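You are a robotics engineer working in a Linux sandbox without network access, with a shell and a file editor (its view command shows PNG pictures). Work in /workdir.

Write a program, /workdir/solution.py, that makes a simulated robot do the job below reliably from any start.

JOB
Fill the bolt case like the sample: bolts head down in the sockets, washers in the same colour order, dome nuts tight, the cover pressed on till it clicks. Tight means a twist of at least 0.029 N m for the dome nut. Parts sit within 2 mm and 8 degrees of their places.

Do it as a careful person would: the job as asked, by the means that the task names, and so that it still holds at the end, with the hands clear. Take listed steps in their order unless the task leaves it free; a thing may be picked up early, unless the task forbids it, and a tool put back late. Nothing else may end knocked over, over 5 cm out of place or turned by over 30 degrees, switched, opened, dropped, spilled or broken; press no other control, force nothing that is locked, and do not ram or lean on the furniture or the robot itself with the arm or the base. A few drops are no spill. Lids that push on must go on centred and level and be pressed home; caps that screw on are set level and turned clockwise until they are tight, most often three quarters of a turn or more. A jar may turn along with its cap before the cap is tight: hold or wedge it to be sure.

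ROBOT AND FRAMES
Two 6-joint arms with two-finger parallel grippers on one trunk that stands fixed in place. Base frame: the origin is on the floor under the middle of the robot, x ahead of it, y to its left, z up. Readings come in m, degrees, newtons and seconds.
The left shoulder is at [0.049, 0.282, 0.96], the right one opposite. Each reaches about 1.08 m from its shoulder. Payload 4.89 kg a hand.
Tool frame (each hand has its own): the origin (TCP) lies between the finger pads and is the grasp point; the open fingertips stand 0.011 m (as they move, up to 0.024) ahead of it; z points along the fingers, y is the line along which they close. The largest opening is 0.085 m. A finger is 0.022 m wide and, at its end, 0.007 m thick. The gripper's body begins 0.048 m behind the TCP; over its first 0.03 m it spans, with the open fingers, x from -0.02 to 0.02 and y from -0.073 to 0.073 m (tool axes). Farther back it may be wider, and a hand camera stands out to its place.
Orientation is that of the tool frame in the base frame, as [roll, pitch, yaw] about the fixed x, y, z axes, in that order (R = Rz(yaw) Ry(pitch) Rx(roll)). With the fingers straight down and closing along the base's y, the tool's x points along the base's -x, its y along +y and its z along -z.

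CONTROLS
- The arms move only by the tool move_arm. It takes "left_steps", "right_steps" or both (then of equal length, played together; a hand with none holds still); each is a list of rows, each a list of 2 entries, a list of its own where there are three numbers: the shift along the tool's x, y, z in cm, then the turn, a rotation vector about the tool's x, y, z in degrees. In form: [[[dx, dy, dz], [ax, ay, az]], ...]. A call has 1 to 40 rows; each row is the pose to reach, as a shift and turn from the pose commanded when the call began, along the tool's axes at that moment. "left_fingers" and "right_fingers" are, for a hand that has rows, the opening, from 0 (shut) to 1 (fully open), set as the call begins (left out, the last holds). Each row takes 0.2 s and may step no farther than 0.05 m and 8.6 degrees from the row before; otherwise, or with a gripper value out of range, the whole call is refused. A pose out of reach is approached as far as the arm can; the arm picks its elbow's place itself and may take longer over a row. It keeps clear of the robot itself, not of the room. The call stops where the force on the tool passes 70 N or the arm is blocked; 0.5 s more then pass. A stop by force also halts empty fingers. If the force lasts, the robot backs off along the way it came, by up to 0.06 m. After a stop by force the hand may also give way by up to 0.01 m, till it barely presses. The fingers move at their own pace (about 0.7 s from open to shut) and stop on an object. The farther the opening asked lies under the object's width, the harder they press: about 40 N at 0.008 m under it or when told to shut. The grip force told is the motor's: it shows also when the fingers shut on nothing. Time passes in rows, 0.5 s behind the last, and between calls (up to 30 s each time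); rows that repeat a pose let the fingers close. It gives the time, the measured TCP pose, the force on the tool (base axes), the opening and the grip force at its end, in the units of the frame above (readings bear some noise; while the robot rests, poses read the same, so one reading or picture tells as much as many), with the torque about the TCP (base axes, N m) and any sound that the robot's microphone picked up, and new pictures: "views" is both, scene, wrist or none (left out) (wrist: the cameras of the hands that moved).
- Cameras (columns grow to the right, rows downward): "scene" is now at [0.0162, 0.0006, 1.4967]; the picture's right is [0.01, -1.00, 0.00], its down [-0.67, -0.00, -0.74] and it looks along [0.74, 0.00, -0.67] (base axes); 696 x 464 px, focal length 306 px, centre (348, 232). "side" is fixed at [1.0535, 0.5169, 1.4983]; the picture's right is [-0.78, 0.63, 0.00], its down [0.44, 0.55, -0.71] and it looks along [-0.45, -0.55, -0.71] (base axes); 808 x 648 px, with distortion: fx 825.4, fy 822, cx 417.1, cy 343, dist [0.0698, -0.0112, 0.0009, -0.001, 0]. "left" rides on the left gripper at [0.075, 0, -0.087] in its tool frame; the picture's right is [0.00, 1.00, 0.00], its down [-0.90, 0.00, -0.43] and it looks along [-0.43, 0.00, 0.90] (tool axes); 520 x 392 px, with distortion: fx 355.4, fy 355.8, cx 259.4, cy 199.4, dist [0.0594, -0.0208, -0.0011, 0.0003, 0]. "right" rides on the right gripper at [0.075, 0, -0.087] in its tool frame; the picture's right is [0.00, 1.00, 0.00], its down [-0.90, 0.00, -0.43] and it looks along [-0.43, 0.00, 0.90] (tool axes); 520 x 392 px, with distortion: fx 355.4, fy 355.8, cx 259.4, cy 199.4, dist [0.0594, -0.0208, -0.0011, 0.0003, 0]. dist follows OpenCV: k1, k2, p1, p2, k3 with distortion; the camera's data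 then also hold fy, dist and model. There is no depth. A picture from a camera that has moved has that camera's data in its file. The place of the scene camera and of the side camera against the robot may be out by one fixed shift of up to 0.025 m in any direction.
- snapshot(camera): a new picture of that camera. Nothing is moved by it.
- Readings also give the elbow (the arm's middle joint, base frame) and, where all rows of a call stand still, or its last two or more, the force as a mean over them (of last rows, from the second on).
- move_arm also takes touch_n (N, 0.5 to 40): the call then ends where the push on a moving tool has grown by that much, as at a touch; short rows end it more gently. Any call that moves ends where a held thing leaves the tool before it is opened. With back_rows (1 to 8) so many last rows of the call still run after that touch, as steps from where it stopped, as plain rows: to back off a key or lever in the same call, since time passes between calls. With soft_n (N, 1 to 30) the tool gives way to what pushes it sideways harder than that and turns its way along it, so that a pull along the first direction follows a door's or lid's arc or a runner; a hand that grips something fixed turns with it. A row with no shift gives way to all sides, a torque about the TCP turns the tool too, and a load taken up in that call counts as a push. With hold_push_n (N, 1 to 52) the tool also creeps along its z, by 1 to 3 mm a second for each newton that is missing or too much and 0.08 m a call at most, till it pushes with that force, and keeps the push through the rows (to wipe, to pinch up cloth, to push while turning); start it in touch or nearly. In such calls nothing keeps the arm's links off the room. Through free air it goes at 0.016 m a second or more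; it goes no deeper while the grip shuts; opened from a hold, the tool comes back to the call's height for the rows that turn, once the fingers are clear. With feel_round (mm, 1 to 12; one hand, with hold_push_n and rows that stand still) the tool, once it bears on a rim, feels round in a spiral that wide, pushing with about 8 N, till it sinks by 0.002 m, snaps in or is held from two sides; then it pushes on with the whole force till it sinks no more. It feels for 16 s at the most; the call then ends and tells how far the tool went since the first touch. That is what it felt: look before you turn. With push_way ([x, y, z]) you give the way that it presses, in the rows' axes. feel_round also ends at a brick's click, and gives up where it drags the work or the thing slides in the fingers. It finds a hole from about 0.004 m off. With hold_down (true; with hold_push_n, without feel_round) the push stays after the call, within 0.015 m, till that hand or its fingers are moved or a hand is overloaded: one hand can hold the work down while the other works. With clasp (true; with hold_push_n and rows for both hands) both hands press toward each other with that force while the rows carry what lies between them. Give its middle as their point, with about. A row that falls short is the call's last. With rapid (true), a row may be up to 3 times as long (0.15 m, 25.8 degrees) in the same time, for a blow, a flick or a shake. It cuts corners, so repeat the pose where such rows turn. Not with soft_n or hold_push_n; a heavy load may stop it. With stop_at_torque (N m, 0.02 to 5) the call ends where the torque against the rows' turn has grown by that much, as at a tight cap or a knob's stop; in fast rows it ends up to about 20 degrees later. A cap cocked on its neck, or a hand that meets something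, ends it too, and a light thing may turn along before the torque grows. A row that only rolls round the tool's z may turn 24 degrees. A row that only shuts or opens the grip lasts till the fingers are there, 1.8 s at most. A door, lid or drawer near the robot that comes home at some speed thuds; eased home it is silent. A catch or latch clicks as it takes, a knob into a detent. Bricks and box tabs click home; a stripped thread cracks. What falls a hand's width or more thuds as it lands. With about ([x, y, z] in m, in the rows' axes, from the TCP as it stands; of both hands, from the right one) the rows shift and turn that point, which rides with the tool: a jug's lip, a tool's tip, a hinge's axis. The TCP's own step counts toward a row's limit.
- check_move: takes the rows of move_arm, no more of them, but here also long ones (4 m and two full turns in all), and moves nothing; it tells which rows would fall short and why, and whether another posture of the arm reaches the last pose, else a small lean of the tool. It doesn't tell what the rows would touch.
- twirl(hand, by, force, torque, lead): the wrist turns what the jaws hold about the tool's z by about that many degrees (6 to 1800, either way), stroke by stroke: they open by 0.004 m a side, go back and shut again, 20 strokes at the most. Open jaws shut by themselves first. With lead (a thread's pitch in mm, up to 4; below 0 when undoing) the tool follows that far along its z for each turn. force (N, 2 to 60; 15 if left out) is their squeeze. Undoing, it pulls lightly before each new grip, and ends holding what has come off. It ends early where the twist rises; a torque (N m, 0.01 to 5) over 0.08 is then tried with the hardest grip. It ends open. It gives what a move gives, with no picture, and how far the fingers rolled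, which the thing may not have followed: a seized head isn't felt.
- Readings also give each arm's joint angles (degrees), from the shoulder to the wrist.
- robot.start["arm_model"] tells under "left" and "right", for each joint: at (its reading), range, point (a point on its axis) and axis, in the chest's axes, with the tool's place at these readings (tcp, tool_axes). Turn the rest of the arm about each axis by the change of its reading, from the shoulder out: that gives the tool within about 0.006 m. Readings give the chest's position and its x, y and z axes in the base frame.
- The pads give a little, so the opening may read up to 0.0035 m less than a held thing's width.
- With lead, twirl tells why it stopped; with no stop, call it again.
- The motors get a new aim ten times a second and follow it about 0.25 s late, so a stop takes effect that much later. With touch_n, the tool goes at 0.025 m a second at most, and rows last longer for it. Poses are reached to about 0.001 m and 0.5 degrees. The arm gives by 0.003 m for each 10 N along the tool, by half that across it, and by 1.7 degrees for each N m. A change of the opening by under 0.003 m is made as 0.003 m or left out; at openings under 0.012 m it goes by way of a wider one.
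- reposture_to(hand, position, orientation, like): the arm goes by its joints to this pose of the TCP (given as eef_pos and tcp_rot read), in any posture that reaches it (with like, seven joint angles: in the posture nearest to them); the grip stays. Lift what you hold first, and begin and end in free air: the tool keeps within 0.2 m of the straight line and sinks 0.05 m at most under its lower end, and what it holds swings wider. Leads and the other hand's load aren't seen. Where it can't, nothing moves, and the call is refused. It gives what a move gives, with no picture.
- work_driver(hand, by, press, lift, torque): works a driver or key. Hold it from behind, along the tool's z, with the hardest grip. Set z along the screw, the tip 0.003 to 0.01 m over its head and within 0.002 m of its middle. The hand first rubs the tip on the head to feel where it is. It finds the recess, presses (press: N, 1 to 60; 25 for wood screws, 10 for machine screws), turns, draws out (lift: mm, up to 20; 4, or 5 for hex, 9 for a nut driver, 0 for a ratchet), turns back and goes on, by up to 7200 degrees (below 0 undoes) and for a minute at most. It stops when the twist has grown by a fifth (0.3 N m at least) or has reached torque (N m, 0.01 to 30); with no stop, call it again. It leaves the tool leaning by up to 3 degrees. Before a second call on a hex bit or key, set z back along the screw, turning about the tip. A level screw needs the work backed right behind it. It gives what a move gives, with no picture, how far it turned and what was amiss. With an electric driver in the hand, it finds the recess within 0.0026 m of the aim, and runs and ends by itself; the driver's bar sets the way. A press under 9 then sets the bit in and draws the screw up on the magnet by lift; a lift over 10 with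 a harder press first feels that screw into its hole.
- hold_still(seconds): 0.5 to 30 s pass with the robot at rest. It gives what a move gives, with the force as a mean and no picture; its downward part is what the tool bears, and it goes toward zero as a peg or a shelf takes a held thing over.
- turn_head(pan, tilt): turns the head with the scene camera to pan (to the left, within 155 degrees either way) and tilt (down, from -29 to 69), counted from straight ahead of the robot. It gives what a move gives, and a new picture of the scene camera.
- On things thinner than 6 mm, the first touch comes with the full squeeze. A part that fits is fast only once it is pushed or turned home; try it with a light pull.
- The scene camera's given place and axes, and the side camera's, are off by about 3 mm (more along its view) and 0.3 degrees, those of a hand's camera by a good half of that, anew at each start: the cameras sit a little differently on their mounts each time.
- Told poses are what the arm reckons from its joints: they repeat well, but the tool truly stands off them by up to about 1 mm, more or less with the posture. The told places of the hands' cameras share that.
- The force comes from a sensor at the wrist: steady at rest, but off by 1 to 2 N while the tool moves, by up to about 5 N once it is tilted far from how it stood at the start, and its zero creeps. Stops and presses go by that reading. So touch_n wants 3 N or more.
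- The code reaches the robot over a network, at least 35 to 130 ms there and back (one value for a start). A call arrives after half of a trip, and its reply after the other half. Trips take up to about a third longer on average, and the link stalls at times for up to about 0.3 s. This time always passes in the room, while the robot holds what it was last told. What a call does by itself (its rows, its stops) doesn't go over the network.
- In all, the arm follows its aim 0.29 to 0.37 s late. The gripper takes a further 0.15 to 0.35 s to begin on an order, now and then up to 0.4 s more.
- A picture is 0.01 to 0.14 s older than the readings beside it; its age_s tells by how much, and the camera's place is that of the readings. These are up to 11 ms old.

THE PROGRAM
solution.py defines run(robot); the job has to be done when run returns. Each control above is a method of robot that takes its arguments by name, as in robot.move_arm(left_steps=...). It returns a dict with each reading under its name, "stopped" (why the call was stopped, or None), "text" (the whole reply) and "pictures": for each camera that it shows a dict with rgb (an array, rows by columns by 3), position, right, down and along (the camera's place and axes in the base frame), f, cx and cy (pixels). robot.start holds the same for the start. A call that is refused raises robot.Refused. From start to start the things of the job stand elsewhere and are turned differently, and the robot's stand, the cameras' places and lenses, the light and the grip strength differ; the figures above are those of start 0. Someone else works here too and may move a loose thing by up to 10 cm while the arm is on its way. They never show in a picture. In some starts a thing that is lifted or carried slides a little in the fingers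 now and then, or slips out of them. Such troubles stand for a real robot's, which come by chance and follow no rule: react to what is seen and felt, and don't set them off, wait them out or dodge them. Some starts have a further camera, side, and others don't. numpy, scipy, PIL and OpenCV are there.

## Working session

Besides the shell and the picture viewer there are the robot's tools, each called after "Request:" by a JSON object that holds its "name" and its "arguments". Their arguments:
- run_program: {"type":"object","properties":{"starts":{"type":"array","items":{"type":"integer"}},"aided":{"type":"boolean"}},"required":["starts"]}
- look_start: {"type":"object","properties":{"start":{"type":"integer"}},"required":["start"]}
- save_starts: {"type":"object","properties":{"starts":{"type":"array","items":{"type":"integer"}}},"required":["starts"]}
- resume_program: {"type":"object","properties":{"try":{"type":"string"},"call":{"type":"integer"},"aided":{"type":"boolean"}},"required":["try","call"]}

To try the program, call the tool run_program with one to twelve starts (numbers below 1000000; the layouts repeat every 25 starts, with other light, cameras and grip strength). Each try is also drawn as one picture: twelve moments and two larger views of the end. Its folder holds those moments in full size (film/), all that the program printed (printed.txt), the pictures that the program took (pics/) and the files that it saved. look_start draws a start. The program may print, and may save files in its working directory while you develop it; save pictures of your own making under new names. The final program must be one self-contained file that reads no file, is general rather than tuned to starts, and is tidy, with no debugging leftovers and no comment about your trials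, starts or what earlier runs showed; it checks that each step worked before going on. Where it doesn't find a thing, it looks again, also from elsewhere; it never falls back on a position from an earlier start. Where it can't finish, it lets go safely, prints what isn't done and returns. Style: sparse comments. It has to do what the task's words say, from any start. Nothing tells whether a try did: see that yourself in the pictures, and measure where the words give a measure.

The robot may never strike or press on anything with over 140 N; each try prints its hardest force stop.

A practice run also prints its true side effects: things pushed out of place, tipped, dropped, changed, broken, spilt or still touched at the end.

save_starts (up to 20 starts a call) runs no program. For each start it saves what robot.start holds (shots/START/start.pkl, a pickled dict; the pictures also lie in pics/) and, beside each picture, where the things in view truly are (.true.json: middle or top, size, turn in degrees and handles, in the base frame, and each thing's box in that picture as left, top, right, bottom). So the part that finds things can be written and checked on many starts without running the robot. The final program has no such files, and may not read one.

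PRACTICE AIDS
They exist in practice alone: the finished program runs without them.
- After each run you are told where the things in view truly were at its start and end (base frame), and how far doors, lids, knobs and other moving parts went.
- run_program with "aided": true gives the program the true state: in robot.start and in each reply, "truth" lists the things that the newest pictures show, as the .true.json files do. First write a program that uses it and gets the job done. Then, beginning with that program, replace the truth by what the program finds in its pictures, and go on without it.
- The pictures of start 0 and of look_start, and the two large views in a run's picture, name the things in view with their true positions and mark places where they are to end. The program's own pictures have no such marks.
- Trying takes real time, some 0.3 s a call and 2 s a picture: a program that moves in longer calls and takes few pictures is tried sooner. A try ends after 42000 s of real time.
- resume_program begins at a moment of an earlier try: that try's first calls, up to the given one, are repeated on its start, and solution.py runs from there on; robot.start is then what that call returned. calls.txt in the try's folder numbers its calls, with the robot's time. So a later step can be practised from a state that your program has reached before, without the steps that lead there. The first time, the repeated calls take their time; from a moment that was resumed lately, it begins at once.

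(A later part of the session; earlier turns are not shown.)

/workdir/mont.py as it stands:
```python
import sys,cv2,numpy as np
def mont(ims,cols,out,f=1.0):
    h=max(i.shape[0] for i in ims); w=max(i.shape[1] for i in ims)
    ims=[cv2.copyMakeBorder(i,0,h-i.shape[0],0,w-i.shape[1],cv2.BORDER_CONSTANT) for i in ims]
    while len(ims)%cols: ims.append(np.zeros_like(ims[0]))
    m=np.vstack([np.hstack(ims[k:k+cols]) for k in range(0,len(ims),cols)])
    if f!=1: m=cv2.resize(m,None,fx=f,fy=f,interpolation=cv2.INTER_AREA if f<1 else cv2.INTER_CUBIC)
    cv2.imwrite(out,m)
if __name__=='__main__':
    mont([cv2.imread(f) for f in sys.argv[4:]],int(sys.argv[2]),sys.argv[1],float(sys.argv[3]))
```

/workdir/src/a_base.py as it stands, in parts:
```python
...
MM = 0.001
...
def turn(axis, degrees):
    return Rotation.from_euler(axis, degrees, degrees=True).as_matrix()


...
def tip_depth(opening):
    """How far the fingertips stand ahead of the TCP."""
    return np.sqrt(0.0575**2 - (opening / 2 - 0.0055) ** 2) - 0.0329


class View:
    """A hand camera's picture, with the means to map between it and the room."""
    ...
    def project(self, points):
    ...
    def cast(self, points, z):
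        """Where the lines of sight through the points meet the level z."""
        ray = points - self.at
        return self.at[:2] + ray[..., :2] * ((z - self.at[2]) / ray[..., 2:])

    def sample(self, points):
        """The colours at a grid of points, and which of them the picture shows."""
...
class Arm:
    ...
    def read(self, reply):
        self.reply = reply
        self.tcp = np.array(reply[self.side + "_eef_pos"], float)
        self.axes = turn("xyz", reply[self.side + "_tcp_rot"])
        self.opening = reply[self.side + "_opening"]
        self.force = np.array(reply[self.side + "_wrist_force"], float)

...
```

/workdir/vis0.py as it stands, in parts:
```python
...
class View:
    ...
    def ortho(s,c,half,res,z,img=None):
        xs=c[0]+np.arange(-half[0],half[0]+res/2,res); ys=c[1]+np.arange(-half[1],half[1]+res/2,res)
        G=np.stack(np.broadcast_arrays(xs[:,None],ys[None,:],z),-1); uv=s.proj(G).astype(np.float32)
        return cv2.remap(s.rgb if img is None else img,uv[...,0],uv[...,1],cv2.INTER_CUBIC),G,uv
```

Request:
{"name": "run_program", "arguments": {"starts": [3,5,11,13,15,17,18,19]}}

```text
start 3: the program ran to its end; ended at 4 s after 2 calls; force stops 0; side effects: none; picture: runs/006_start3/film.png
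truly, at the start (base frame, m): short plate bolt middle [0.869, 0.39, 0.808], turned -93.0 degrees; blue trim washer middle [0.884, 0.345, 0.803], turned 110.0 degrees; short plate bolt middle [0.967, 0.234, 0.808], turned 139.0 degrees; red trim washer middle [0.819, 0.27, 0.803], turned 166.0 degrees; short plate bolt middle [0.839, -0.093, 0.808], turned -77.0 degrees; purple trim washer middle [0.73, 0.321, 0.803], turned -97.0 degrees; short plate bolt middle [0.856, 0.262, 0.808], turned 110.0 degrees; green trim washer middle [0.962, -0.045, 0.803], turned -93.0 degrees; dome nut middle [0.798, -0.066, 0.806], turned -76.0 degrees; dome nut middle [0.774, -0.096, 0.806], turned -50.0 degrees; dome nut middle [0.973, -0.088, 0.806], turned -86.0 degrees; dome nut middle [0.837, -0.13, 0.806], turned -127.0 degrees; clear case cover middle [0.754, 0.1, 0.817], turned -97.0 degrees
truly, at the end (base frame, m): short plate bolt middle [0.869, 0.39, 0.808], turned -93.0 degrees; blue trim washer middle [0.884, 0.345, 0.803], turned 110.0 degrees; short plate bolt middle [0.967, 0.234, 0.808], turned 139.0 degrees; red trim washer middle [0.819, 0.27, 0.803], turned 166.0 degrees; short plate bolt middle [0.839, -0.093, 0.808], turned -77.0 degrees; purple trim washer middle [0.73, 0.321, 0.803], turned -97.0 degrees; short plate bolt middle [0.856, 0.262, 0.808], turned 110.0 degrees; green trim washer middle [0.962, -0.045, 0.803], turned -93.0 degrees; dome nut middle [0.798, -0.066, 0.806], turned -76.0 degrees; dome nut middle [0.774, -0.096, 0.806], turned -50.0 degrees; dome nut middle [0.973, -0.088, 0.806], turned -86.0 degrees; dome nut middle [0.837, -0.13, 0.806], turned -127.0 degrees; clear case cover middle [0.754, 0.1, 0.817], turned -97.0 degrees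; bolt case tray middle [0.85, 0.095, 0.81], turned -90.0 degrees; finished sample middle [0.945, 0.095, 0.834], turned -90.0 degrees; parcel scale tare button middle [1.019, 0.175, 0.819], slid to -0.0 (shut 0.0, open 0.002)
truly, parts that move: parcel scale tare button slides from 0 (shut) to 2 (open) mm: -0 at the start, -0 to -0 on the way, -0 at the end

start 5: the program ran to its end; ended at 5 s after 2 calls; force stops 0; side effects: none; picture: runs/006_start5/film.png
truly, at the start (base frame, m): short plate bolt middle [0.923, -0.121, 0.808], turned 96.0 degrees; blue trim washer middle [0.793, 0.222, 0.803], turned 159.0 degrees; short plate bolt middle [0.813, 0.153, 0.808], turned 24.0 degrees; red trim washer middle [0.79, -0.139, 0.803], turned 139.0 degrees; short plate bolt middle [0.859, 0.271, 0.808], turned 46.0 degrees; purple trim washer middle [0.908, 0.162, 0.803], turned 172.0 degrees; short plate bolt middle [0.727, 0.108, 0.808], turned -37.0 degrees; green trim washer middle [0.95, 0.16, 0.803], turned 29.0 degrees; dome nut middle [0.923, -0.237, 0.806], turned -69.0 degrees; dome nut middle [0.779, -0.199, 0.806], turned 170.0 degrees; dome nut middle [0.794, 0.12, 0.806], turned -144.0 degrees; dome nut middle [0.751, -0.163, 0.806], turned 76.0 degrees; clear case cover middle [0.747, -0.011, 0.817], turned -90.0 degrees
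truly, at the end (base frame, m): short plate bolt middle [0.923, -0.121, 0.808], turned 96.0 degrees; blue trim washer middle [0.793, 0.222, 0.803], turned 159.0 degrees; short plate bolt middle [0.813, 0.153, 0.808], turned 24.0 degrees; red trim washer middle [0.79, -0.139, 0.803], turned 139.0 degrees; short plate bolt middle [0.859, 0.271, 0.808], turned 46.0 degrees; purple trim washer middle [0.908, 0.162, 0.803], turned 172.0 degrees; short plate bolt middle [0.727, 0.108, 0.808], turned -37.0 degrees; green trim washer middle [0.95, 0.16, 0.803], turned 29.0 degrees; dome nut middle [0.923, -0.237, 0.806], turned -69.0 degrees; dome nut middle [0.779, -0.199, 0.806], turned 170.0 degrees; dome nut middle [0.794, 0.12, 0.806], turned -144.0 degrees; dome nut middle [0.751, -0.163, 0.806], turned 76.0 degrees; clear case cover middle [0.747, -0.011, 0.817], turned -90.0 degrees; bolt case tray middle [0.85, -0.005, 0.81], turned -90.0 degrees; finished sample middle [0.945, -0.005, 0.834], turned -90.0 degrees; parcel scale tare button middle [1.019, 0.075, 0.819], slid to -0.0 (shut 0.0, open 0.002)
truly, parts that move: parcel scale tare button slides from 0 (shut) to 2 (open) mm: -0 at the start, -0 to -0 on the way, -0 at the end

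start 11: the program ran to its end; ended at 4 s after 2 calls; force stops 0; side effects: none; picture: runs/006_start11/film.png
truly, at the start (base frame, m): short plate bolt middle [0.887, 0.308, 0.808], turned -84.0 degrees; blue trim washer middle [0.9, 0.197, 0.803], turned -72.0 degrees; short plate bolt middle [0.939, 0.197, 0.808], turned -108.0 degrees; red trim washer middle [0.777, 0.232, 0.803], turned -128.0 degrees; short plate bolt middle [0.873, 0.276, 0.808], turned -9.0 degrees; purple trim washer middle [0.803, 0.16, 0.803], turned 71.0 degrees; short plate bolt middle [0.817, 0.202, 0.808], turned 31.0 degrees; green trim washer middle [0.836, 0.247, 0.803], turned 61.0 degrees; dome nut middle [0.783, -0.172, 0.806], turned 14.0 degrees; dome nut middle [0.967, -0.112, 0.806], turned -152.0 degrees; dome nut middle [0.861, 0.211, 0.806], turned 173.0 degrees; dome nut middle [0.9, -0.13, 0.806], turned 24.0 degrees; clear case cover middle [0.811, 0.045, 0.817], turned -90.0 degrees
truly, at the end (base frame, m): short plate bolt middle [0.887, 0.308, 0.808], turned -84.0 degrees; blue trim washer middle [0.9, 0.197, 0.803], turned -72.0 degrees; short plate bolt middle [0.939, 0.197, 0.808], turned -108.0 degrees; red trim washer middle [0.777, 0.232, 0.803], turned -128.0 degrees; short plate bolt middle [0.873, 0.276, 0.808], turned -9.0 degrees; purple trim washer middle [0.803, 0.16, 0.803], turned 71.0 degrees; short plate bolt middle [0.817, 0.202, 0.808], turned 31.0 degrees; green trim washer middle [0.836, 0.247, 0.803], turned 61.0 degrees; dome nut middle [0.783, -0.172, 0.806], turned 14.0 degrees; dome nut middle [0.967, -0.112, 0.806], turned -152.0 degrees; dome nut middle [0.861, 0.211, 0.806], turned 173.0 degrees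; dome nut middle [0.9, -0.13, 0.806], turned 24.0 degrees; clear case cover middle [0.811, 0.045, 0.817], turned -90.0 degrees; bolt case tray middle [0.9, 0.045, 0.81], turned -90.0 degrees; finished sample middle [0.995, 0.045, 0.834], turned -90.0 degrees

start 13: the program ran to its end; ended at 3 s after 2 calls; force stops 0; side effects: none; picture: runs/006_start13/film.png
truly, at the start (base frame, m): short plate bolt middle [0.805, 0.246, 0.808], turned 135.0 degrees; blue trim washer middle [0.783, 0.134, 0.803], turned -154.0 degrees; short plate bolt middle [0.853, -0.249, 0.808], turned 125.0 degrees; red trim washer middle [0.82, 0.182, 0.803], turned -92.0 degrees; short plate bolt middle [0.721, -0.06, 0.808], turned -137.0 degrees; purple trim washer middle [0.909, 0.196, 0.803], turned 71.0 degrees; short plate bolt middle [0.879, 0.156, 0.808], turned -44.0 degrees; green trim washer middle [0.968, 0.097, 0.803], turned -19.0 degrees; dome nut middle [0.732, -0.021, 0.806], turned 0.0 degrees; dome nut middle [0.783, -0.093, 0.806], turned -114.0 degrees; dome nut middle [0.774, -0.305, 0.806], turned 103.0 degrees; dome nut middle [0.764, -0.227, 0.806], turned 69.0 degrees; clear case cover middle [0.848, 0.053, 0.817], turned 20.0 degrees; bolt case tray middle [0.85, -0.105, 0.81], turned -90.0 degrees; finished sample middle [0.945, -0.105, 0.834], turned -90.0 degrees
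truly, at the end (base frame, m): short plate bolt middle [0.805, 0.246, 0.808], turned 135.0 degrees; blue trim washer middle [0.783, 0.134, 0.803], turned -154.0 degrees; short plate bolt middle [0.853, -0.249, 0.808], turned 125.0 degrees; red trim washer middle [0.82, 0.182, 0.803], turned -92.0 degrees; short plate bolt middle [0.721, -0.06, 0.808], turned -137.0 degrees; purple trim washer middle [0.909, 0.196, 0.803], turned 71.0 degrees; short plate bolt middle [0.879, 0.156, 0.808], turned -44.0 degrees; green trim washer middle [0.968, 0.097, 0.803], turned -19.0 degrees; dome nut middle [0.732, -0.021, 0.806], turned 0.0 degrees; dome nut middle [0.783, -0.093, 0.806], turned -114.0 degrees; dome nut middle [0.774, -0.305, 0.806], turned 103.0 degrees; dome nut middle [0.764, -0.227, 0.806], turned 69.0 degrees; clear case cover middle [0.848, 0.053, 0.817], turned 20.0 degrees; bolt case tray middle [0.85, -0.105, 0.81], turned -90.0 degrees; finished sample middle [0.945, -0.105, 0.834], turned -90.0 degrees; cardboard offcut middle [1.025, 0.15, 0.801], turned -80.0 degrees

start 15: the program ran to its end; ended at 4 s after 2 calls; force stops 0; side effects: none; picture: runs/006_start15/film.png
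truly, at the start (base frame, m): short plate bolt middle [0.699, 0.096, 0.808], turned -157.0 degrees; blue trim washer middle [0.726, 0.053, 0.803], turned -157.0 degrees; short plate bolt middle [0.842, 0.068, 0.808], turned -116.0 degrees; red trim washer middle [0.681, -0.255, 0.803], turned -74.0 degrees; short plate bolt middle [0.809, 0.044, 0.808], turned -157.0 degrees; purple trim washer middle [0.744, 0.197, 0.803], turned -129.0 degrees; short plate bolt middle [0.679, 0.059, 0.808], turned -47.0 degrees; green trim washer middle [0.632, 0.111, 0.803], turned -56.0 degrees; dome nut middle [0.627, -0.267, 0.806], turned -91.0 degrees; dome nut middle [0.782, -0.351, 0.806], turned -80.0 degrees; dome nut middle [0.646, 0.03, 0.806], turned -106.0 degrees; dome nut middle [0.615, -0.109, 0.806], turned -33.0 degrees; clear case cover middle [0.668, -0.077, 0.817], turned -87.0 degrees; bolt case tray middle [0.75, -0.105, 0.81], turned -90.0 degrees; finished sample middle [0.845, -0.105, 0.834], turned -90.0 degrees
truly, at the end (base frame, m): short plate bolt middle [0.699, 0.096, 0.808], turned -157.0 degrees; blue trim washer middle [0.726, 0.053, 0.803], turned -157.0 degrees; short plate bolt middle [0.842, 0.068, 0.808], turned -116.0 degrees; red trim washer middle [0.681, -0.255, 0.803], turned -74.0 degrees; short plate bolt middle [0.809, 0.044, 0.808], turned -157.0 degrees; purple trim washer middle [0.744, 0.197, 0.803], turned -129.0 degrees; short plate bolt middle [0.679, 0.059, 0.808], turned -47.0 degrees; green trim washer middle [0.632, 0.111, 0.803], turned -56.0 degrees; dome nut middle [0.627, -0.267, 0.806], turned -91.0 degrees; dome nut middle [0.782, -0.351, 0.806], turned -80.0 degrees; dome nut middle [0.646, 0.03, 0.806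], turned -106.0 degrees; dome nut middle [0.615, -0.109, 0.806], turned -33.0 degrees; clear case cover middle [0.668, -0.077, 0.817], turned -87.0 degrees; bolt case tray middle [0.75, -0.105, 0.81], turned -90.0 degrees; finished sample middle [0.845, -0.105, 0.834], turned -90.0 degrees; cardboard offcut middle [0.925, 0.15, 0.801], turned -80.0 degrees
truly, parts that move: navy box lid turns from 0 (shut) to 150 (open) degrees: -0 at the start, -0 to -0 on the way, -0 at the end

start 17: the program ran to its end; ended at 4 s after 2 calls; force stops 0; side effects: none; picture: runs/006_start17/film.png
truly, at the start (base frame, m): short plate bolt middle [0.896, 0.433, 0.808], turned -64.0 degrees; blue trim washer middle [0.934, 0.37, 0.803], turned -179.0 degrees; short plate bolt middle [1.003, 0.212, 0.808], turned -118.0 degrees; red trim washer middle [0.818, 0.25, 0.803], turned -108.0 degrees; short plate bolt middle [0.967, 0.285, 0.808], turned -158.0 degrees; purple trim washer middle [0.887, 0.307, 0.803], turned 67.0 degrees; short plate bolt middle [0.776, 0.255, 0.808], turned 141.0 degrees; green trim washer middle [0.897, 0.247, 0.803], turned 70.0 degrees; dome nut middle [0.927, -0.042, 0.806], turned 51.0 degrees; dome nut middle [0.847, -0.039, 0.806], turned 10.0 degrees; dome nut middle [0.83, -0.079, 0.806], turned 124.0 degrees; dome nut middle [0.979, -0.031, 0.806], turned 53.0 degrees; clear case cover middle [0.818, 0.08, 0.817], turned -92.0 degrees
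truly, at the end (base frame, m): short plate bolt middle [0.896, 0.433, 0.808], turned -64.0 degrees; blue trim washer middle [0.934, 0.37, 0.803], turned -179.0 degrees; short plate bolt middle [1.003, 0.212, 0.808], turned -118.0 degrees; red trim washer middle [0.818, 0.25, 0.803], turned -108.0 degrees; short plate bolt middle [0.967, 0.285, 0.808], turned -158.0 degrees; purple trim washer middle [0.887, 0.307, 0.803], turned 67.0 degrees; short plate bolt middle [0.776, 0.255, 0.808], turned 141.0 degrees; green trim washer middle [0.897, 0.247, 0.803], turned 70.0 degrees; dome nut middle [0.927, -0.042, 0.806], turned 51.0 degrees; dome nut middle [0.847, -0.039, 0.806], turned 10.0 degrees; dome nut middle [0.83, -0.079, 0.806], turned 124.0 degrees; dome nut middle [0.979, -0.031, 0.806], turned 53.0 degrees; clear case cover middle [0.818, 0.08, 0.817], turned -92.0 degrees; bolt case tray middle [0.9, 0.095, 0.81], turned -90.0 degrees; finished sample middle [0.995, 0.095, 0.834], turned -90.0 degrees

start 18: the program ran to its end; ended at 4 s after 2 calls; force stops 0; side effects: none; picture: runs/006_start18/film.png
truly, at the start (base frame, m): short plate bolt middle [0.926, 0.059, 0.808], turned 179.0 degrees; blue trim washer middle [0.907, 0.096, 0.803], turned 92.0 degrees; short plate bolt middle [0.775, -0.187, 0.808], turned -85.0 degrees; red trim washer middle [0.868, 0.204, 0.803], turned 137.0 degrees; short plate bolt middle [0.953, -0.245, 0.808], turned -141.0 degrees; purple trim washer middle [0.938, 0.157, 0.803], turned -84.0 degrees; short plate bolt middle [0.871, 0.167, 0.808], turned 40.0 degrees; green trim washer middle [0.894, 0.057, 0.803], turned -167.0 degrees; dome nut middle [0.808, -0.197, 0.806],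 turned 123.0 degrees; dome nut middle [0.836, -0.159, 0.806], turned -22.0 degrees; dome nut middle [0.824, -0.231, 0.806], turned -106.0 degrees; dome nut middle [0.885, -0.244, 0.806], turned 98.0 degrees; clear case cover middle [0.82, -0.029, 0.817], turned 87.0 degrees
truly, at the end (base frame, m): short plate bolt middle [0.926, 0.059, 0.808], turned 179.0 degrees; blue trim washer middle [0.907, 0.096, 0.803], turned 92.0 degrees; short plate bolt middle [0.775, -0.187, 0.808], turned -85.0 degrees; red trim washer middle [0.868, 0.204, 0.803], turned 137.0 degrees; short plate bolt middle [0.953, -0.245, 0.808], turned -141.0 degrees; purple trim washer middle [0.938, 0.157, 0.803], turned -84.0 degrees; short plate bolt middle [0.871, 0.167, 0.808], turned 40.0 degrees; green trim washer middle [0.894, 0.057, 0.803], turned -167.0 degrees; dome nut middle [0.808, -0.197, 0.806], turned 123.0 degrees; dome nut middle [0.836, -0.159, 0.806], turned -22.0 degrees; dome nut middle [0.824, -0.231, 0.806], turned -106.0 degrees; dome nut middle [0.885, -0.244, 0.806], turned 98.0 degrees; clear case cover middle [0.82, -0.029, 0.817], turned 87.0 degrees; bolt case tray middle [0.9, -0.105, 0.81], turned -90.0 degrees; finished sample middle [0.995, -0.105, 0.834], turned -90.0 degrees

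start 19: the program ran to its end; ended at 4 s after 2 calls; force stops 0; side effects: none; picture: runs/006_start19/film.png
truly, at the start (base frame, m): short plate bolt middle [0.792, 0.124, 0.808], turned 142.0 degrees; blue trim washer middle [0.748, 0.123, 0.803], turned 81.0 degrees; short plate bolt middle [0.668, 0.137, 0.808], turned -132.0 degrees; red trim washer middle [0.609, -0.074, 0.803], turned 144.0 degrees; short plate bolt middle [0.711, -0.214, 0.808], turned 125.0 degrees; purple trim washer middle [0.838, 0.096, 0.803], turned 146.0 degrees; short plate bolt middle [0.816, 0.162, 0.808], turned -10.0 degrees; green trim washer middle [0.689, 0.088, 0.803], turned 93.0 degrees; dome nut middle [0.761, -0.237, 0.806], turned -129.0 degrees; dome nut middle [0.717, -0.271, 0.806], turned 167.0 degrees; dome nut middle [0.802, -0.271, 0.806], turned -137.0 degrees; dome nut middle [0.812, -0.195, 0.806], turned 148.0 degrees; clear case cover middle [0.666, -0.055, 0.817], turned -91.0 degrees; bolt case tray middle [0.75, -0.055, 0.81], turned -90.0 degrees
truly, at the end (base frame, m): short plate bolt middle [0.792, 0.124, 0.808], turned 142.0 degrees; blue trim washer middle [0.748, 0.123, 0.803], turned 81.0 degrees; short plate bolt middle [0.668, 0.137, 0.808], turned -132.0 degrees; red trim washer middle [0.609, -0.074, 0.803], turned 144.0 degrees; short plate bolt middle [0.711, -0.214, 0.808], turned 125.0 degrees; purple trim washer middle [0.838, 0.096, 0.803], turned 146.0 degrees; short plate bolt middle [0.816, 0.162, 0.808], turned -10.0 degrees; green trim washer middle [0.689, 0.088, 0.803], turned 93.0 degrees; dome nut middle [0.761, -0.237, 0.806], turned -129.0 degrees; dome nut middle [0.717, -0.271, 0.806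], turned 167.0 degrees; dome nut middle [0.802, -0.271, 0.806], turned -137.0 degrees; dome nut middle [0.812, -0.195, 0.806], turned 148.0 degrees; clear case cover middle [0.666, -0.055, 0.817], turned -91.0 degrees; bolt case tray middle [0.75, -0.055, 0.81], turned -90.0 degrees; finished sample middle [0.845, -0.055, 0.834], turned -90.0 degrees; cardboard offcut middle [0.925, 0.2, 0.801], turned -80.0 degrees
```

```bash
ls /workdir/runs
```

```text
003_start0
004_start0
005_start0
006_start11
006_start13
006_start15
006_start17
006_start18
006_start19
006_start3
006_start5
```

```bash
cd /workdir; cat > dev.py <<'E'
import glob,pickle,json,sys,time
src=''.join(open(f).read()+'\n' for f in sorted(glob.glob('/workdir/src/*.py')))
exec(compile(src,'src','exec'))
from mont import mont
np.set_printoptions(suppress=True,precision=4,linewidth=170)
def load(d):
    st,log=pickle.load(open(d+'/log.pkl','rb')); V=[]
    for i,(k,a,o) in enumerate(log):
        for side in ('left','right'):
            if side in (o.get('pictures') or {}):
                v=View(o['pictures'][side],o[side+'_eef_pos'],np.zeros(6)); v.side=side; v.call=i+1; v.opening=o[side+'_opening']; v.reply=o; V.append(v)
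    return st,log,V
def bgr(x): return cv2.cvtColor(x,cv2.COLOR_RGB2BGR)
def truth(s):
    th={}
    for f in glob.glob(f'/workdir/shots/{s%25}/pics/*.true.json'):
        for t in json.load(open(f))['things']: th[(t['name'],tuple(t['centre']))]=t
    return list(th.values())
E
python3 - <<'E'
from dev import *
ims=[]
for d in sorted(glob.glob('runs/006*')):
    st,log,V=load(d); ims+=[bgr(v.rgb) for v in V[::-1]]
mont(ims,4,'v/a.png',0.85)
E
```

```text
(no output)
```

View /workdir/v/a.png

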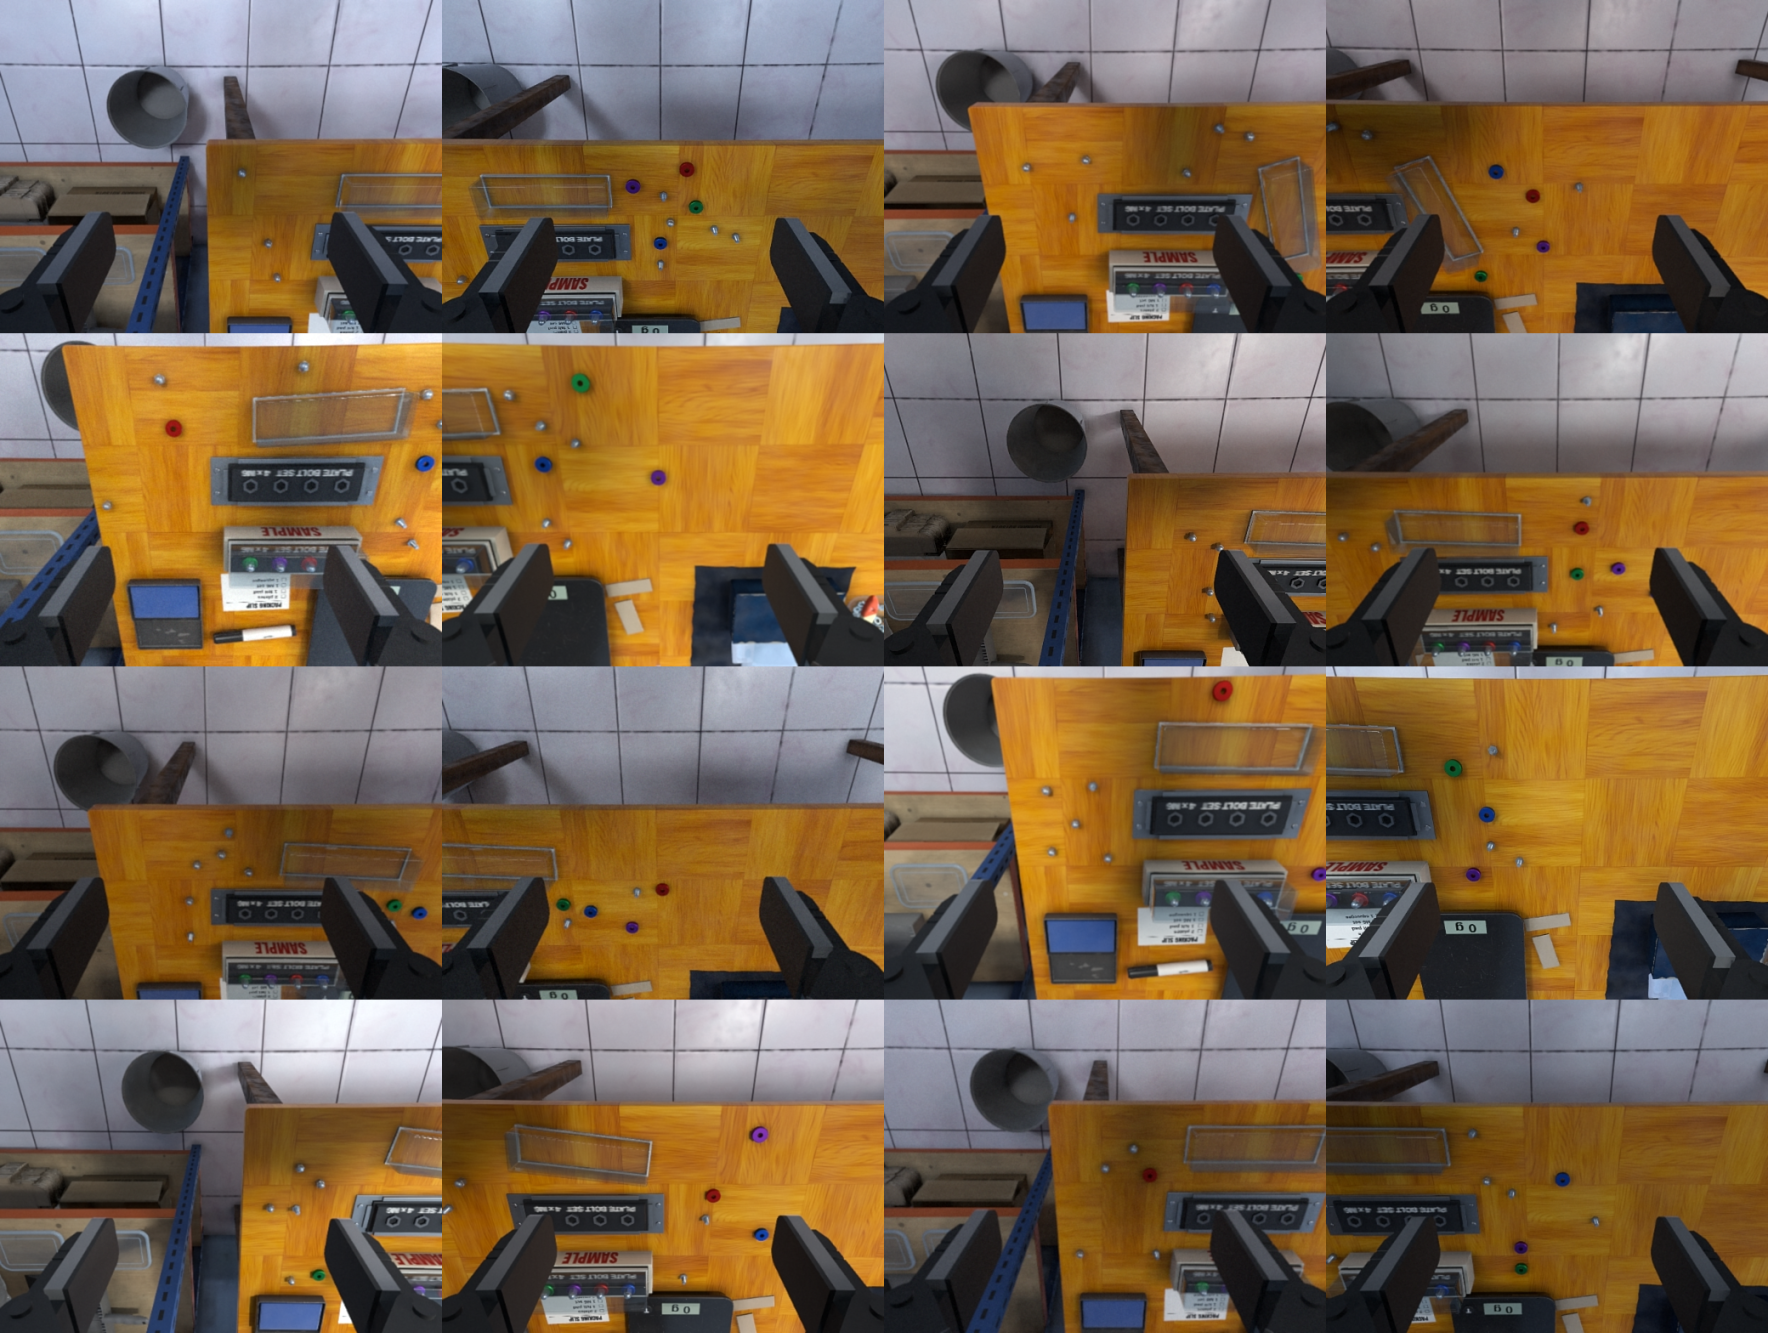

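```bash
cd /workdir; cat > z1.py <<'E'
from vis0 import *
from mont import mont
log=pickle.load(open('runs/003_start0/log.pkl','rb'))
C={h:pickle.load(open(f'corr0_{h}.pkl','rb')) for h in('left','right')}
def V(i):
    h=list(log[i]['pictures'])[0]; return View(log[i]['pictures'][h],C[h])
a=V(7).ortho([0.73,0.051],[0.05,0.105],0.00015,0.802)[0]
b=V(6).ortho([0.89,-0.005],[0.045,0.105],0.00015,0.843)[0]
cv2.imwrite('v/a.png',cv2.cvtColor(np.vstack([a,b]),cv2.COLOR_RGB2BGR))
E
python3 z1.py
```

```text
(no output)
```

View /workdir/v/a.png

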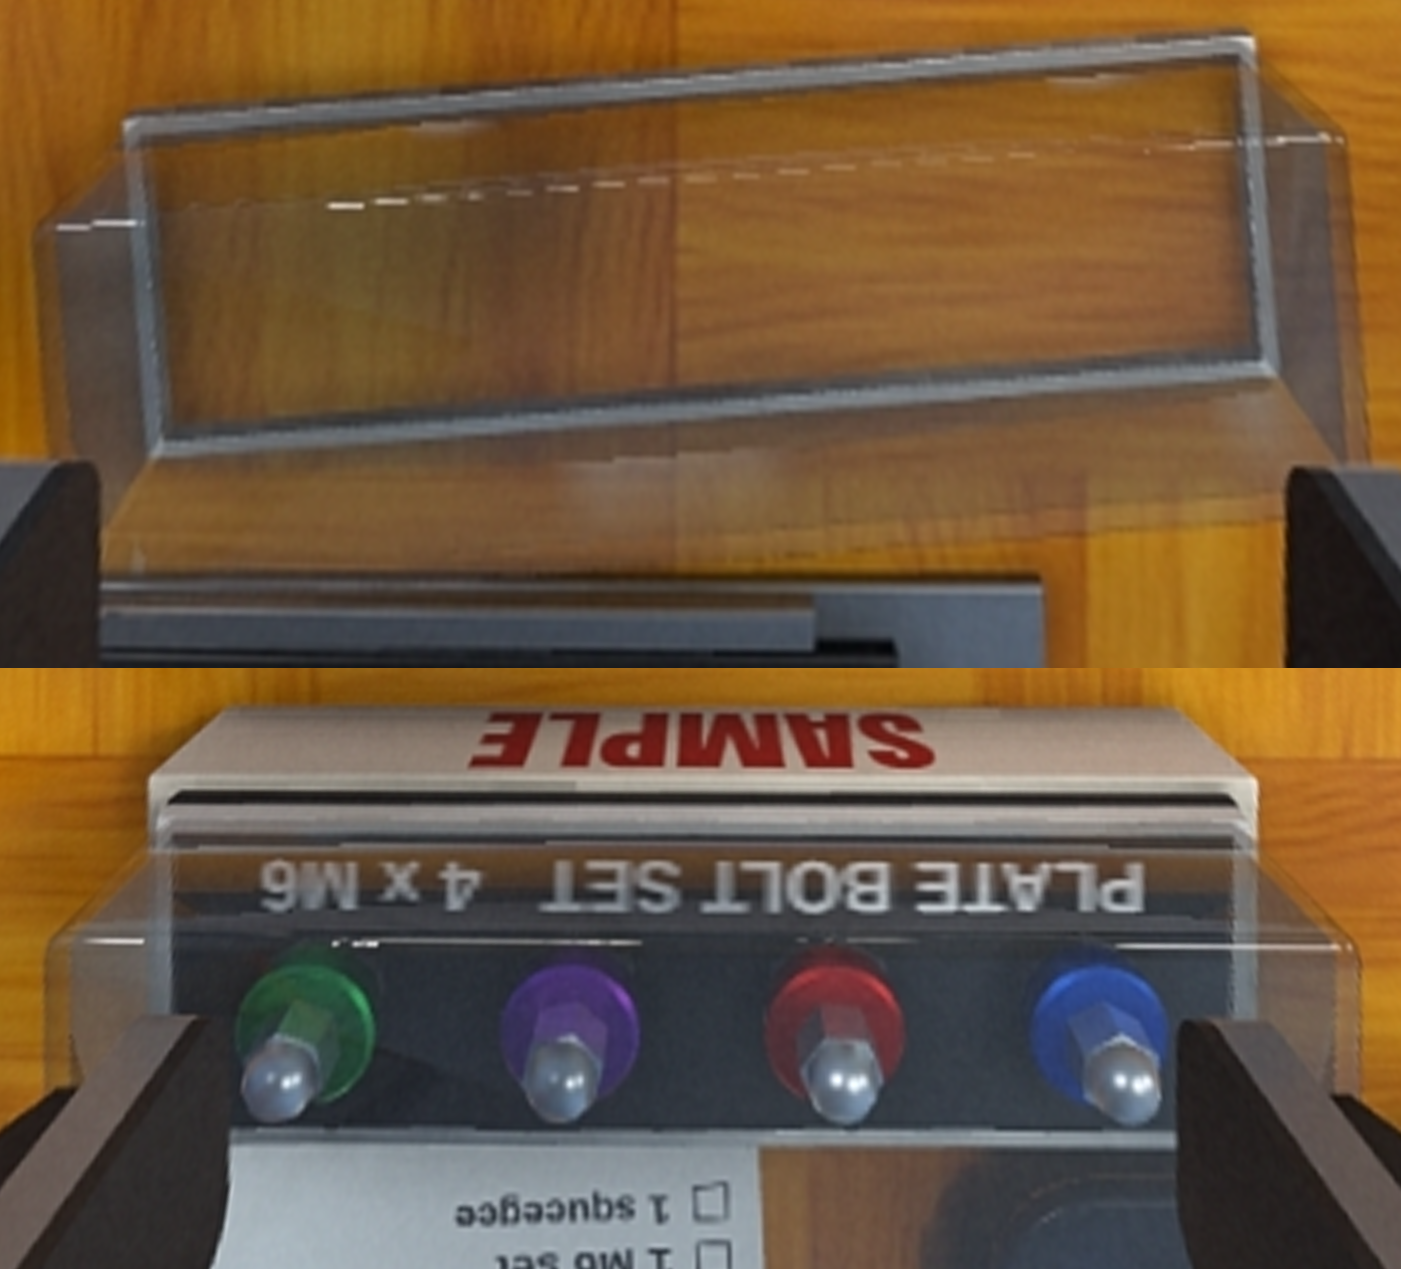

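```bash
cd /workdir; cat > src/b_vision.py <<'E'

# The things; heights are over the table
PITCH = 38 * MM
COLLAR_TOP = 17 * MM
HEAD_HEIGHT, BOLT_HEIGHT, WASHER_HEIGHT, NUT_HEX = 4 * MM, 16 * MM, 6 * MM, 7.4 * MM
COVER_HALF, COVER_HEIGHT, COVER_SEAT = np.array([25 * MM, 84 * MM]), 34 * MM, 7 * MM
SAMPLE_BEHIND, SAMPLE_WASHERS = 95 * MM, 50 * MM


def ring(radius, z, count=24):
    """A level polygon; a hexagon's flats face x."""
    angles = (np.arange(count) + 0.5) * 2 * np.pi / count
    return np.stack([radius * np.cos(angles), radius * np.sin(angles), np.full(count, z)], -1)


def hexagon(flats, z):
    return ring(flats / np.sqrt(3), z, 6)


def rectangle(x0, x1, y0, y1, z):
    return np.array([[x0, y0, z], [x1, y0, z], [x1, y1, z], [x0, y1, z]])


def hex_faces(flats, z0, z1):
    low, high = hexagon(flats, z0), hexagon(flats, z1)
    return [np.array([low[k - 1], low[k], high[k], high[k - 1]]) for k in range(6)]


def shank(z0, z1):
    return [np.vstack([ring(3 * MM, z0), ring(3 * MM, z1 - 0.8 * MM), ring(2.2 * MM, z1)]), ring(2.2 * MM, z1)]


def dome(radius, z):
    return np.vstack([ring(radius * np.cos(a), z + radius * np.sin(a)) for a in np.linspace(0, 1.5, 7)])


def cover_rim(z0, z1, width=2.2 * MM):
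    (x, y), w = COVER_HALF, width
    bars = [(-x, w - x, -y, y), (x - w, x, -y, y), (-x, x, -y, w - y), (-x, x, y - w, y)]
    return [np.vstack([rectangle(*bar, z0), rectangle(*bar, z1)]) for bar in bars]


@dataclass
class Shape:
    """Convex patches, each of one unknown colour: walls, drawn far to near, then tops in their order."""
    walls: list
    tops: list
    level: float


BOLT = Shape(hex_faces(10 * MM, 0, HEAD_HEIGHT),
             [hexagon(10 * MM, HEAD_HEIGHT)] + shank(HEAD_HEIGHT, BOLT_HEIGHT), 6 * MM)
NUT = Shape(hex_faces(10 * MM, 0, NUT_HEX), [hexagon(10 * MM, NUT_HEX), dome(4.6 * MM, NUT_HEX)], NUT_HEX)
WASHER = Shape([np.vstack([ring(10 * MM, 0, 48), ring(10 * MM, WASHER_HEIGHT - 0.6 * MM, 48)])],
               [ring(9.7 * MM, WASHER_HEIGHT, 48), ring(3.25 * MM, WASHER_HEIGHT)], WASHER_HEIGHT)
SOCKET = Shape([], [hexagon(17.2 * MM, 0), hexagon(11.1 * MM, 0)], 0.0)
COVER = Shape(cover_rim(0, 2.5 * MM), [], 1.5 * MM)


def blur(image, sigma):
    return cv2.GaussianBlur(image, (0, 0), sigma)


def colour_features(rgb):
    """Blueness, greenness and a damped brightness: light and shade count for little."""
    rgb = rgb.astype(np.float32)
    red, green, blue = np.moveaxis(rgb, -1, 0)
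    total = red + green + blue + 40
    return np.stack([(blue - red) / total, (green - red) / total, 0.25 * np.log(total)], -1)


def level_grid(centre, half, res, z):
    nx, ny = (np.ceil(np.broadcast_to(half, 2) / res)).astype(int)
    xs, ys = centre[0] + res * np.arange(-nx, nx + 1), centre[1] + res * np.arange(-ny, ny + 1)
    return np.stack(np.broadcast_arrays(xs[:, None], ys[None, :], z), -1)


def fill(size, corners):
    """The convex hull of (row, column) points, with soft edges."""
    fine = np.zeros((size[0] * 3, size[1] * 3), np.uint8)
    hull = cv2.convexHull(np.round((corners[:, ::-1] * 3 + 1) * 16).astype(np.int32))
    cv2.fillConvexPoly(fine, hull, 255, cv2.LINE_8, 4)
    return cv2.resize(fine, (size[1], size[0]), interpolation=cv2.INTER_AREA).astype(np.float32) / 255


def finger_points(opening):
    """Outlines of the two fingers in the tool frame, as convex lumps."""
    tip, gap = tip_depth(opening), opening / 2
    sections = [(0, 11, gap, gap + 7.5 * MM), (15, 11, gap, gap + 13 * MM), (37, 14, gap, gap + 21 * MM),
                (50, 20, gap, gap + 33 * MM), (88, 20, 0, 0.073)]
    return [[rectangle(-x * MM, x * MM, sign * y0, sign * y1, tip - h * MM) for h, x, y0, y1 in sections]
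            for sign in (-1, 1)]


def finger_mask(view, opening, margin=7):
    mask = np.zeros(view.rgb.shape[:2], np.uint8)
    for sections in finger_points(opening):
        for pair in zip(sections[:3], sections[1:4]):
            uv = view.project(view.tcp + np.vstack(pair) @ view.tool.T)
            cv2.fillConvexPoly(mask, cv2.convexHull(np.round(uv).astype(np.int32)), 1)
    return cv2.dilate(mask, np.ones((2 * margin + 1,) * 2, np.uint8))


def peak_offset(before, at, after):
    curve = before + after - 2 * at
    return float(np.clip(0.5 * (before - after) / curve, -1, 1)) if curve < 0 else 0.0


@dataclass
class Fit:
    at: np.ndarray
    yaw: float
    energy: float
    share: float


def patch_masks(view, shape, at, yaw, size, res):
    def placed(patch):
        return at + patch @ turn("z", yaw).T

    walls = sorted(map(placed, shape.walls), key=lambda p: -np.linalg.norm(p.mean(0) - view.at))
    masks = []
    for patch in walls + [placed(top) for top in shape.tops]:
        mask = fill(size, (view.cast(patch, at[2] + shape.level) - at[:2]) / res + np.array(size) // 2)
        masks = [m * (1 - mask) for m in masks] + [mask]
    return [m for m in masks if m.sum() > 4]


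def fit_shape(view, shape, at, span, yaws=(0.0,), res=0.2 * MM):
    """Where, within span of at, the shape's patches best explain the edges in the picture."""
    at = np.array(at, float)
    z = at[2] + shape.level
    pixel = np.linalg.norm(at - view.at) / view.focal[0]
    sharp, wide = max(0.75 * pixel / res, 0.6), max(2.5 * pixel / res, 2.0)
    points = np.vstack(shape.walls + shape.tops)
    outline = np.vstack([view.cast(at + points @ turn("z", yaw).T, z) for yaw in yaws]) - at[:2]
    half = np.ceil(np.abs(outline).max(0) / res + 2 * wide).astype(int)
    size, reach = tuple(2 * half + 1), int(np.ceil(span / res)) + 1
    rgb, seen = view.sample(level_grid(at, (half + reach - 0.5) * res, res, z))
    features, weight = colour_features(rgb), seen.astype(np.float32)[..., None]
    bands = (features - blur(features * weight, wide) / (blur(weight, wide)[..., None] + 1e-3)) * weight
    bands = [np.ascontiguousarray(bands[..., c]) for c in range(3)]
    scores = []
    for yaw in yaws:
        masks = [blur(m, sharp) for m in patch_masks(view, shape, at, yaw, size, res)]
        basis = np.array([(m - blur(m, wide)).ravel() for m in masks])
        gram = basis @ basis.T
        basis = np.linalg.solve(np.linalg.cholesky(gram + np.eye(len(gram)) * 0.004 * gram.trace()), basis)
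        scores.append(sum(cv2.matchTemplate(band, b.reshape(size).astype(np.float32), cv2.TM_CCORR) ** 2
                          for b in basis for band in bands))
    scores = np.array(scores)
    inner = scores[:, 1:-1, 1:-1]
    k, i, j = np.array(np.unravel_index(inner.argmax(), inner.shape)) + [0, 1, 1]
    shift = np.array([i + peak_offset(*scores[k, i - 1:i + 2, j]), j + peak_offset(*scores[k, i, j - 1:j + 2])])
    yaw = float(yaws[k])
    if 0 < k < len(yaws) - 1:
        yaw += peak_offset(*inner[k - 1:k + 2].max((1, 2))) * (yaws[1] - yaws[0])
    support = blur(sum(patch_masks(view, shape, at, yaw, size, res)), wide) > 0.08
    total = sum((band[i:i + size[0], j:j + size[1]][support] ** 2).sum() for band in bands)
    energy = float(scores[k, i, j])
    return Fit(at + np.append((shift - reach) * res, 0), yaw, energy * res**2 / pixel, energy / (total + 1e-9))


def locate(view, shape, at, span, hexagonal=False, yaw=0.0):
    """A coarse fit, then a fine one."""
    fit = fit_shape(view, shape, at, span, np.arange(0.0, 60, 10) if hexagonal else (yaw,), 0.4 * MM)
    yaws = fit.yaw + np.arange(-10.0, 11, 5) if hexagonal else (yaw,)
    return fit_shape(view, shape, fit.at, 1.0 * MM, yaws)
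E
cat > t1.py <<'E'
from dev import *
log=pickle.load(open('runs/003_start0/log.pkl','rb'))
C={'right':np.r_[np.array([-1.459,0.478,0.78])*1e-3,np.radians([0.1,0.287,0.215])],'left':np.r_[np.array([0.413,0.509,-2.516])*1e-3,np.radians([-0.063,-0.07,0.106])]}
def V(i):
    h=list(log[i]['pictures'])[0]; return View(log[i]['pictures'][h],log[i][h+'_eef_pos'],C[h])
for name,c,idx in (('bolt',[.742,-.201],[8,9,10,12,13]),('bolt',[.705,.217],[14,15]),('bolt',[.772,.265],[14,15]),('bolt',[.817,.252],[14,15]),('nut',[.782,-.201],[0,8,9,12,13]),('nut',[.778,-.147],[0,1,8,9,12]),('wash',[.706,.177],[0,7,14,15]),('wash',[.768,.203],[0,7,14,15])):
    for i in idx:
        t=time.time(); s=''
        for nm,sh in (('B',BOLT),('N',NUT),('W',WASHER)):
            f=locate(V(i),sh,c+[0.8003],0.004,nm!='W'); s+=' %s %s %5.1f e%.2f s%.2f'%(nm,np.round((f.at[:2]-c)*1000,2),f.yaw%60,f.energy*1e4,f.share)
        print(name,i,s,'%.2f'%(time.time()-t))
for i in (0,1,2,3,5,6):
    print(i,[ (np.round((f.at[:2]-[0.8,y])*1000,2).tolist(),round(f.share,2)) for y in -0.005+PITCH*np.array([-1.5,-.5,.5,1.5]) for f in [locate(V(i),SOCKET,[.8,y,.8173],0.004,yaw=30)]])
for i in (0,7):
    f=fit_shape(V(i),COVER,[.716,.051,.8003],0.003,np.arange(2,6.1,.5),0.0004); print(f)
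E
python3 t1.py
```

```text
bolt 8  B [-0.19  0.65]   5.4 e19.91 s0.85 N [1.25 0.58]   5.7 e11.84 s0.51 W [4.73 0.74]   0.0 e5.43 s0.21 0.34
bolt 9  B [0.41 0.63]   6.4 e20.79 s0.72 N [-2.49  0.52]   5.3 e7.40 s0.40 W [5.29 0.74]   0.0 e1.62 s0.05 0.31
bolt 10  B [0.06 0.73]   7.0 e21.97 s0.66 N [-3.48  0.63]   6.1 e7.59 s0.37 W [5.17 0.88]   0.0 e1.63 s0.05 0.34
bolt 12  B [-0.16  0.77]   6.2 e19.95 s0.83 N [1.68 0.71]   8.1 e10.73 s0.45 W [5.2  0.84]   0.0 e5.38 s0.20 0.29
bolt 13  B [0.11 0.35]   4.8 e17.78 s0.91 N [-0.01  0.35]   4.7 e18.41 s0.92 W [0.27 0.36]   0.0 e3.23 s0.15 0.19
bolt 14  B [ 0.51 -0.43]   9.6 e15.51 s0.83 N [-0.13 -0.35]   9.7 e16.03 s0.84 W [ 0.94 -2.64]   0.0 e1.75 s0.08 0.25
bolt 15  B [ 0.36 -0.57]   9.1 e13.29 s0.79 N [-0.44 -0.46]   9.6 e13.40 s0.78 W [ 0.33 -2.95]   0.0 e1.15 s0.06 0.23
bolt 14  B [ 0.28 -0.51]  27.5 e13.45 s0.78 N [-1.56 -1.43]  27.1 e7.15 s0.54 W [4.93 1.7 ]   0.0 e3.19 s0.17 0.31
bolt 15  B [ 0.39 -0.64]  26.2 e13.79 s0.65 N [-1.94 -1.75]  25.7 e6.19 s0.41 W [ 0.04 -3.64]   0.0 e1.21 s0.06 0.33
bolt 14  B [-0.25 -0.02]  40.2 e18.29 s0.74 N [2.77 0.46]  41.9 e9.99 s0.41 W [ 4.89 -4.76]   0.0 e3.01 s0.12 0.35
bolt 15  B [ 0.02 -0.1 ]  40.7 e20.16 s0.65 N [-3.52 -0.98]  42.8 e8.34 s0.42 W [-2.34 -3.31]   0.0 e1.43 s0.06 0.38
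nut 0  B [0.28 0.01]  42.4 e13.27 s0.68 N [-0.32  1.06]  47.2 e14.82 s0.77 W [ 0.94 -1.63]   0.0 e6.97 s0.34 0.45
nut 8  B [1.77 1.19]  43.4 e6.13 s0.39 N [0.16 1.05]  45.8 e9.73 s0.61 W [-0.89 -3.02]   0.0 e1.90 s0.11 0.33
nut 9  B [4.07 1.24]  47.7 e3.95 s0.22 N [1.12 1.02]  45.7 e9.85 s0.53 W [ 2.58 -3.54]   0.0 e2.21 s0.11 0.38
nut 12  B [1.75 1.25]  43.4 e4.94 s0.32 N [0.26 1.17]  45.5 e9.12 s0.58 W [4.96 1.28]   0.0 e2.30 s0.13 0.34
nut 13  B [0.67 0.61]  43.4 e5.55 s0.45 N [0.12 0.6 ]  43.6 e7.70 s0.61 W [2.39 1.62]   0.0 e1.06 s0.08 0.25
nut 0  B [ 0.68 -0.74]  24.4 e16.52 s0.69 N [-0.16  0.42]  17.5 e20.25 s0.85 W [ 1.28 -1.85]   0.0 e7.60 s0.29 0.39
nut 1  B [ 0.72 -1.01]  23.6 e10.40 s0.48 N [0.23 0.36]  24.9 e16.29 s0.75 W [ 0.97 -2.96]   0.0 e4.93 s0.20 0.34
nut 8  B [1.47 1.12]  22.1 e7.72 s0.43 N [0.12 0.42]  22.6 e11.35 s0.63 W [4.14 2.22]   0.0 e4.27 s0.21 0.36
nut 9  B [3.87 1.84]  24.9 e3.86 s0.19 N [1.47 0.69]  22.9 e11.49 s0.51 W [ 4.06 -2.84]   0.0 e2.87 s0.12 0.42
nut 12  B [2.03 1.26]  22.8 e5.66 s0.32 N [0.23 0.46]  22.1 e10.43 s0.59 W [4.7  2.55]   0.0 e3.38 s0.17 0.36
wash 0  B [-1.46 -4.62]  20.6 e31.46 s0.39 N [4.13 2.74]  17.3 e24.82 s0.34 W [-0.6   0.67]   0.0 e112.60 s0.78 0.38
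wash 7  B [ 2.8  -4.07]  40.0 e17.14 s0.23 N [-2.44  4.01]   4.9 e21.84 s0.28 W [-0.02  0.3 ]   0.0 e92.18 s0.64 0.37
wash 14  B [-2.35  2.51]  21.5 e19.21 s0.43 N [-3.55  2.15]  40.0 e9.46 s0.19 W [-0.68  0.1 ]   0.0 e107.77 s0.81 0.25
wash 15  B [-2.68  2.43]   5.9 e10.40 s0.27 N [-4.22 -2.74]  58.2 e9.47 s0.18 W [-0.72 -0.14]   0.0 e83.11 s0.70 0.25
wash 0  B [-1.49 -3.17]  42.1 e18.28 s0.34 N [-1.98 -3.97]  29.4 e14.54 s0.29 W [0.37 0.78]   0.0 e61.55 s0.73 0.43
wash 7  B [-3.   -0.61]  50.0 e10.33 s0.22 N [ 3.48 -2.98]  30.0 e10.77 s0.25 W [1.44 0.78]   0.0 e49.11 s0.63 0.46
wash 14  B [-4.3   0.29]  18.8 e4.78 s0.23 N [3.34 2.99]  43.3 e3.83 s0.19 W [ 0.36 -0.47]   0.0 e27.04 s0.54 0.28
wash 15  B [-3.    2.36]  55.1 e4.95 s0.24 N [-3.23 -3.68]   2.2 e3.79 s0.19 W [ 0.5  -0.76]   0.0 e23.49 s0.45 0.30
0 [([-0.38, 0.59], np.float32(0.85)), ([-0.36, 0.55], np.float32(0.82)), ([-0.26, 0.45], np.float32(0.84)), ([-0.3, 0.41], np.float32(0.85))]
1 [([0.05, 0.65], np.float32(0.82)), ([0.07, 0.55], np.float32(0.82)), ([0.06, 0.41], np.float32(0.83)), ([0.03, 0.41], np.float32(0.81))]
2 [([0.39, 0.29], np.float32(0.64)), ([0.39, 0.28], np.float32(0.69)), ([0.37, 0.26], np.float32(0.74)), ([0.35, 0.32], np.float32(0.7))]
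3 [([0.41, 0.37], np.float32(0.35)), ([0.51, 0.15], np.float32(0.61)), ([0.52, 0.06], np.float32(0.62)), ([0.35, 0.05], np.float32(0.36))]
5 [([0.32, 0.43], np.float32(0.77)), ([0.35, 0.3], np.float32(0.77)), ([0.3, 0.3], np.float32(0.8)), ([0.32, 0.28], np.float32(0.78))]
6 [([0.34, 0.36], np.float32(0.79)), ([0.31, 0.3], np.float32(0.85)), ([0.29, 0.31], np.float32(0.84)), ([0.29, 0.41], np.float32(0.72))]
Fit(at=array([0.7157, 0.0508, 0.8003]), yaw=np.float64(4.490808665752411), energy=np.float64(0.013491971428479292), share=np.float32(0.5762837))
Fit(at=array([0.7171, 0.0517, 0.8003]), yaw=np.float64(4.438716322183609), energy=np.float64(0.010536580386548621), share=np.float32(0.5645752))
```

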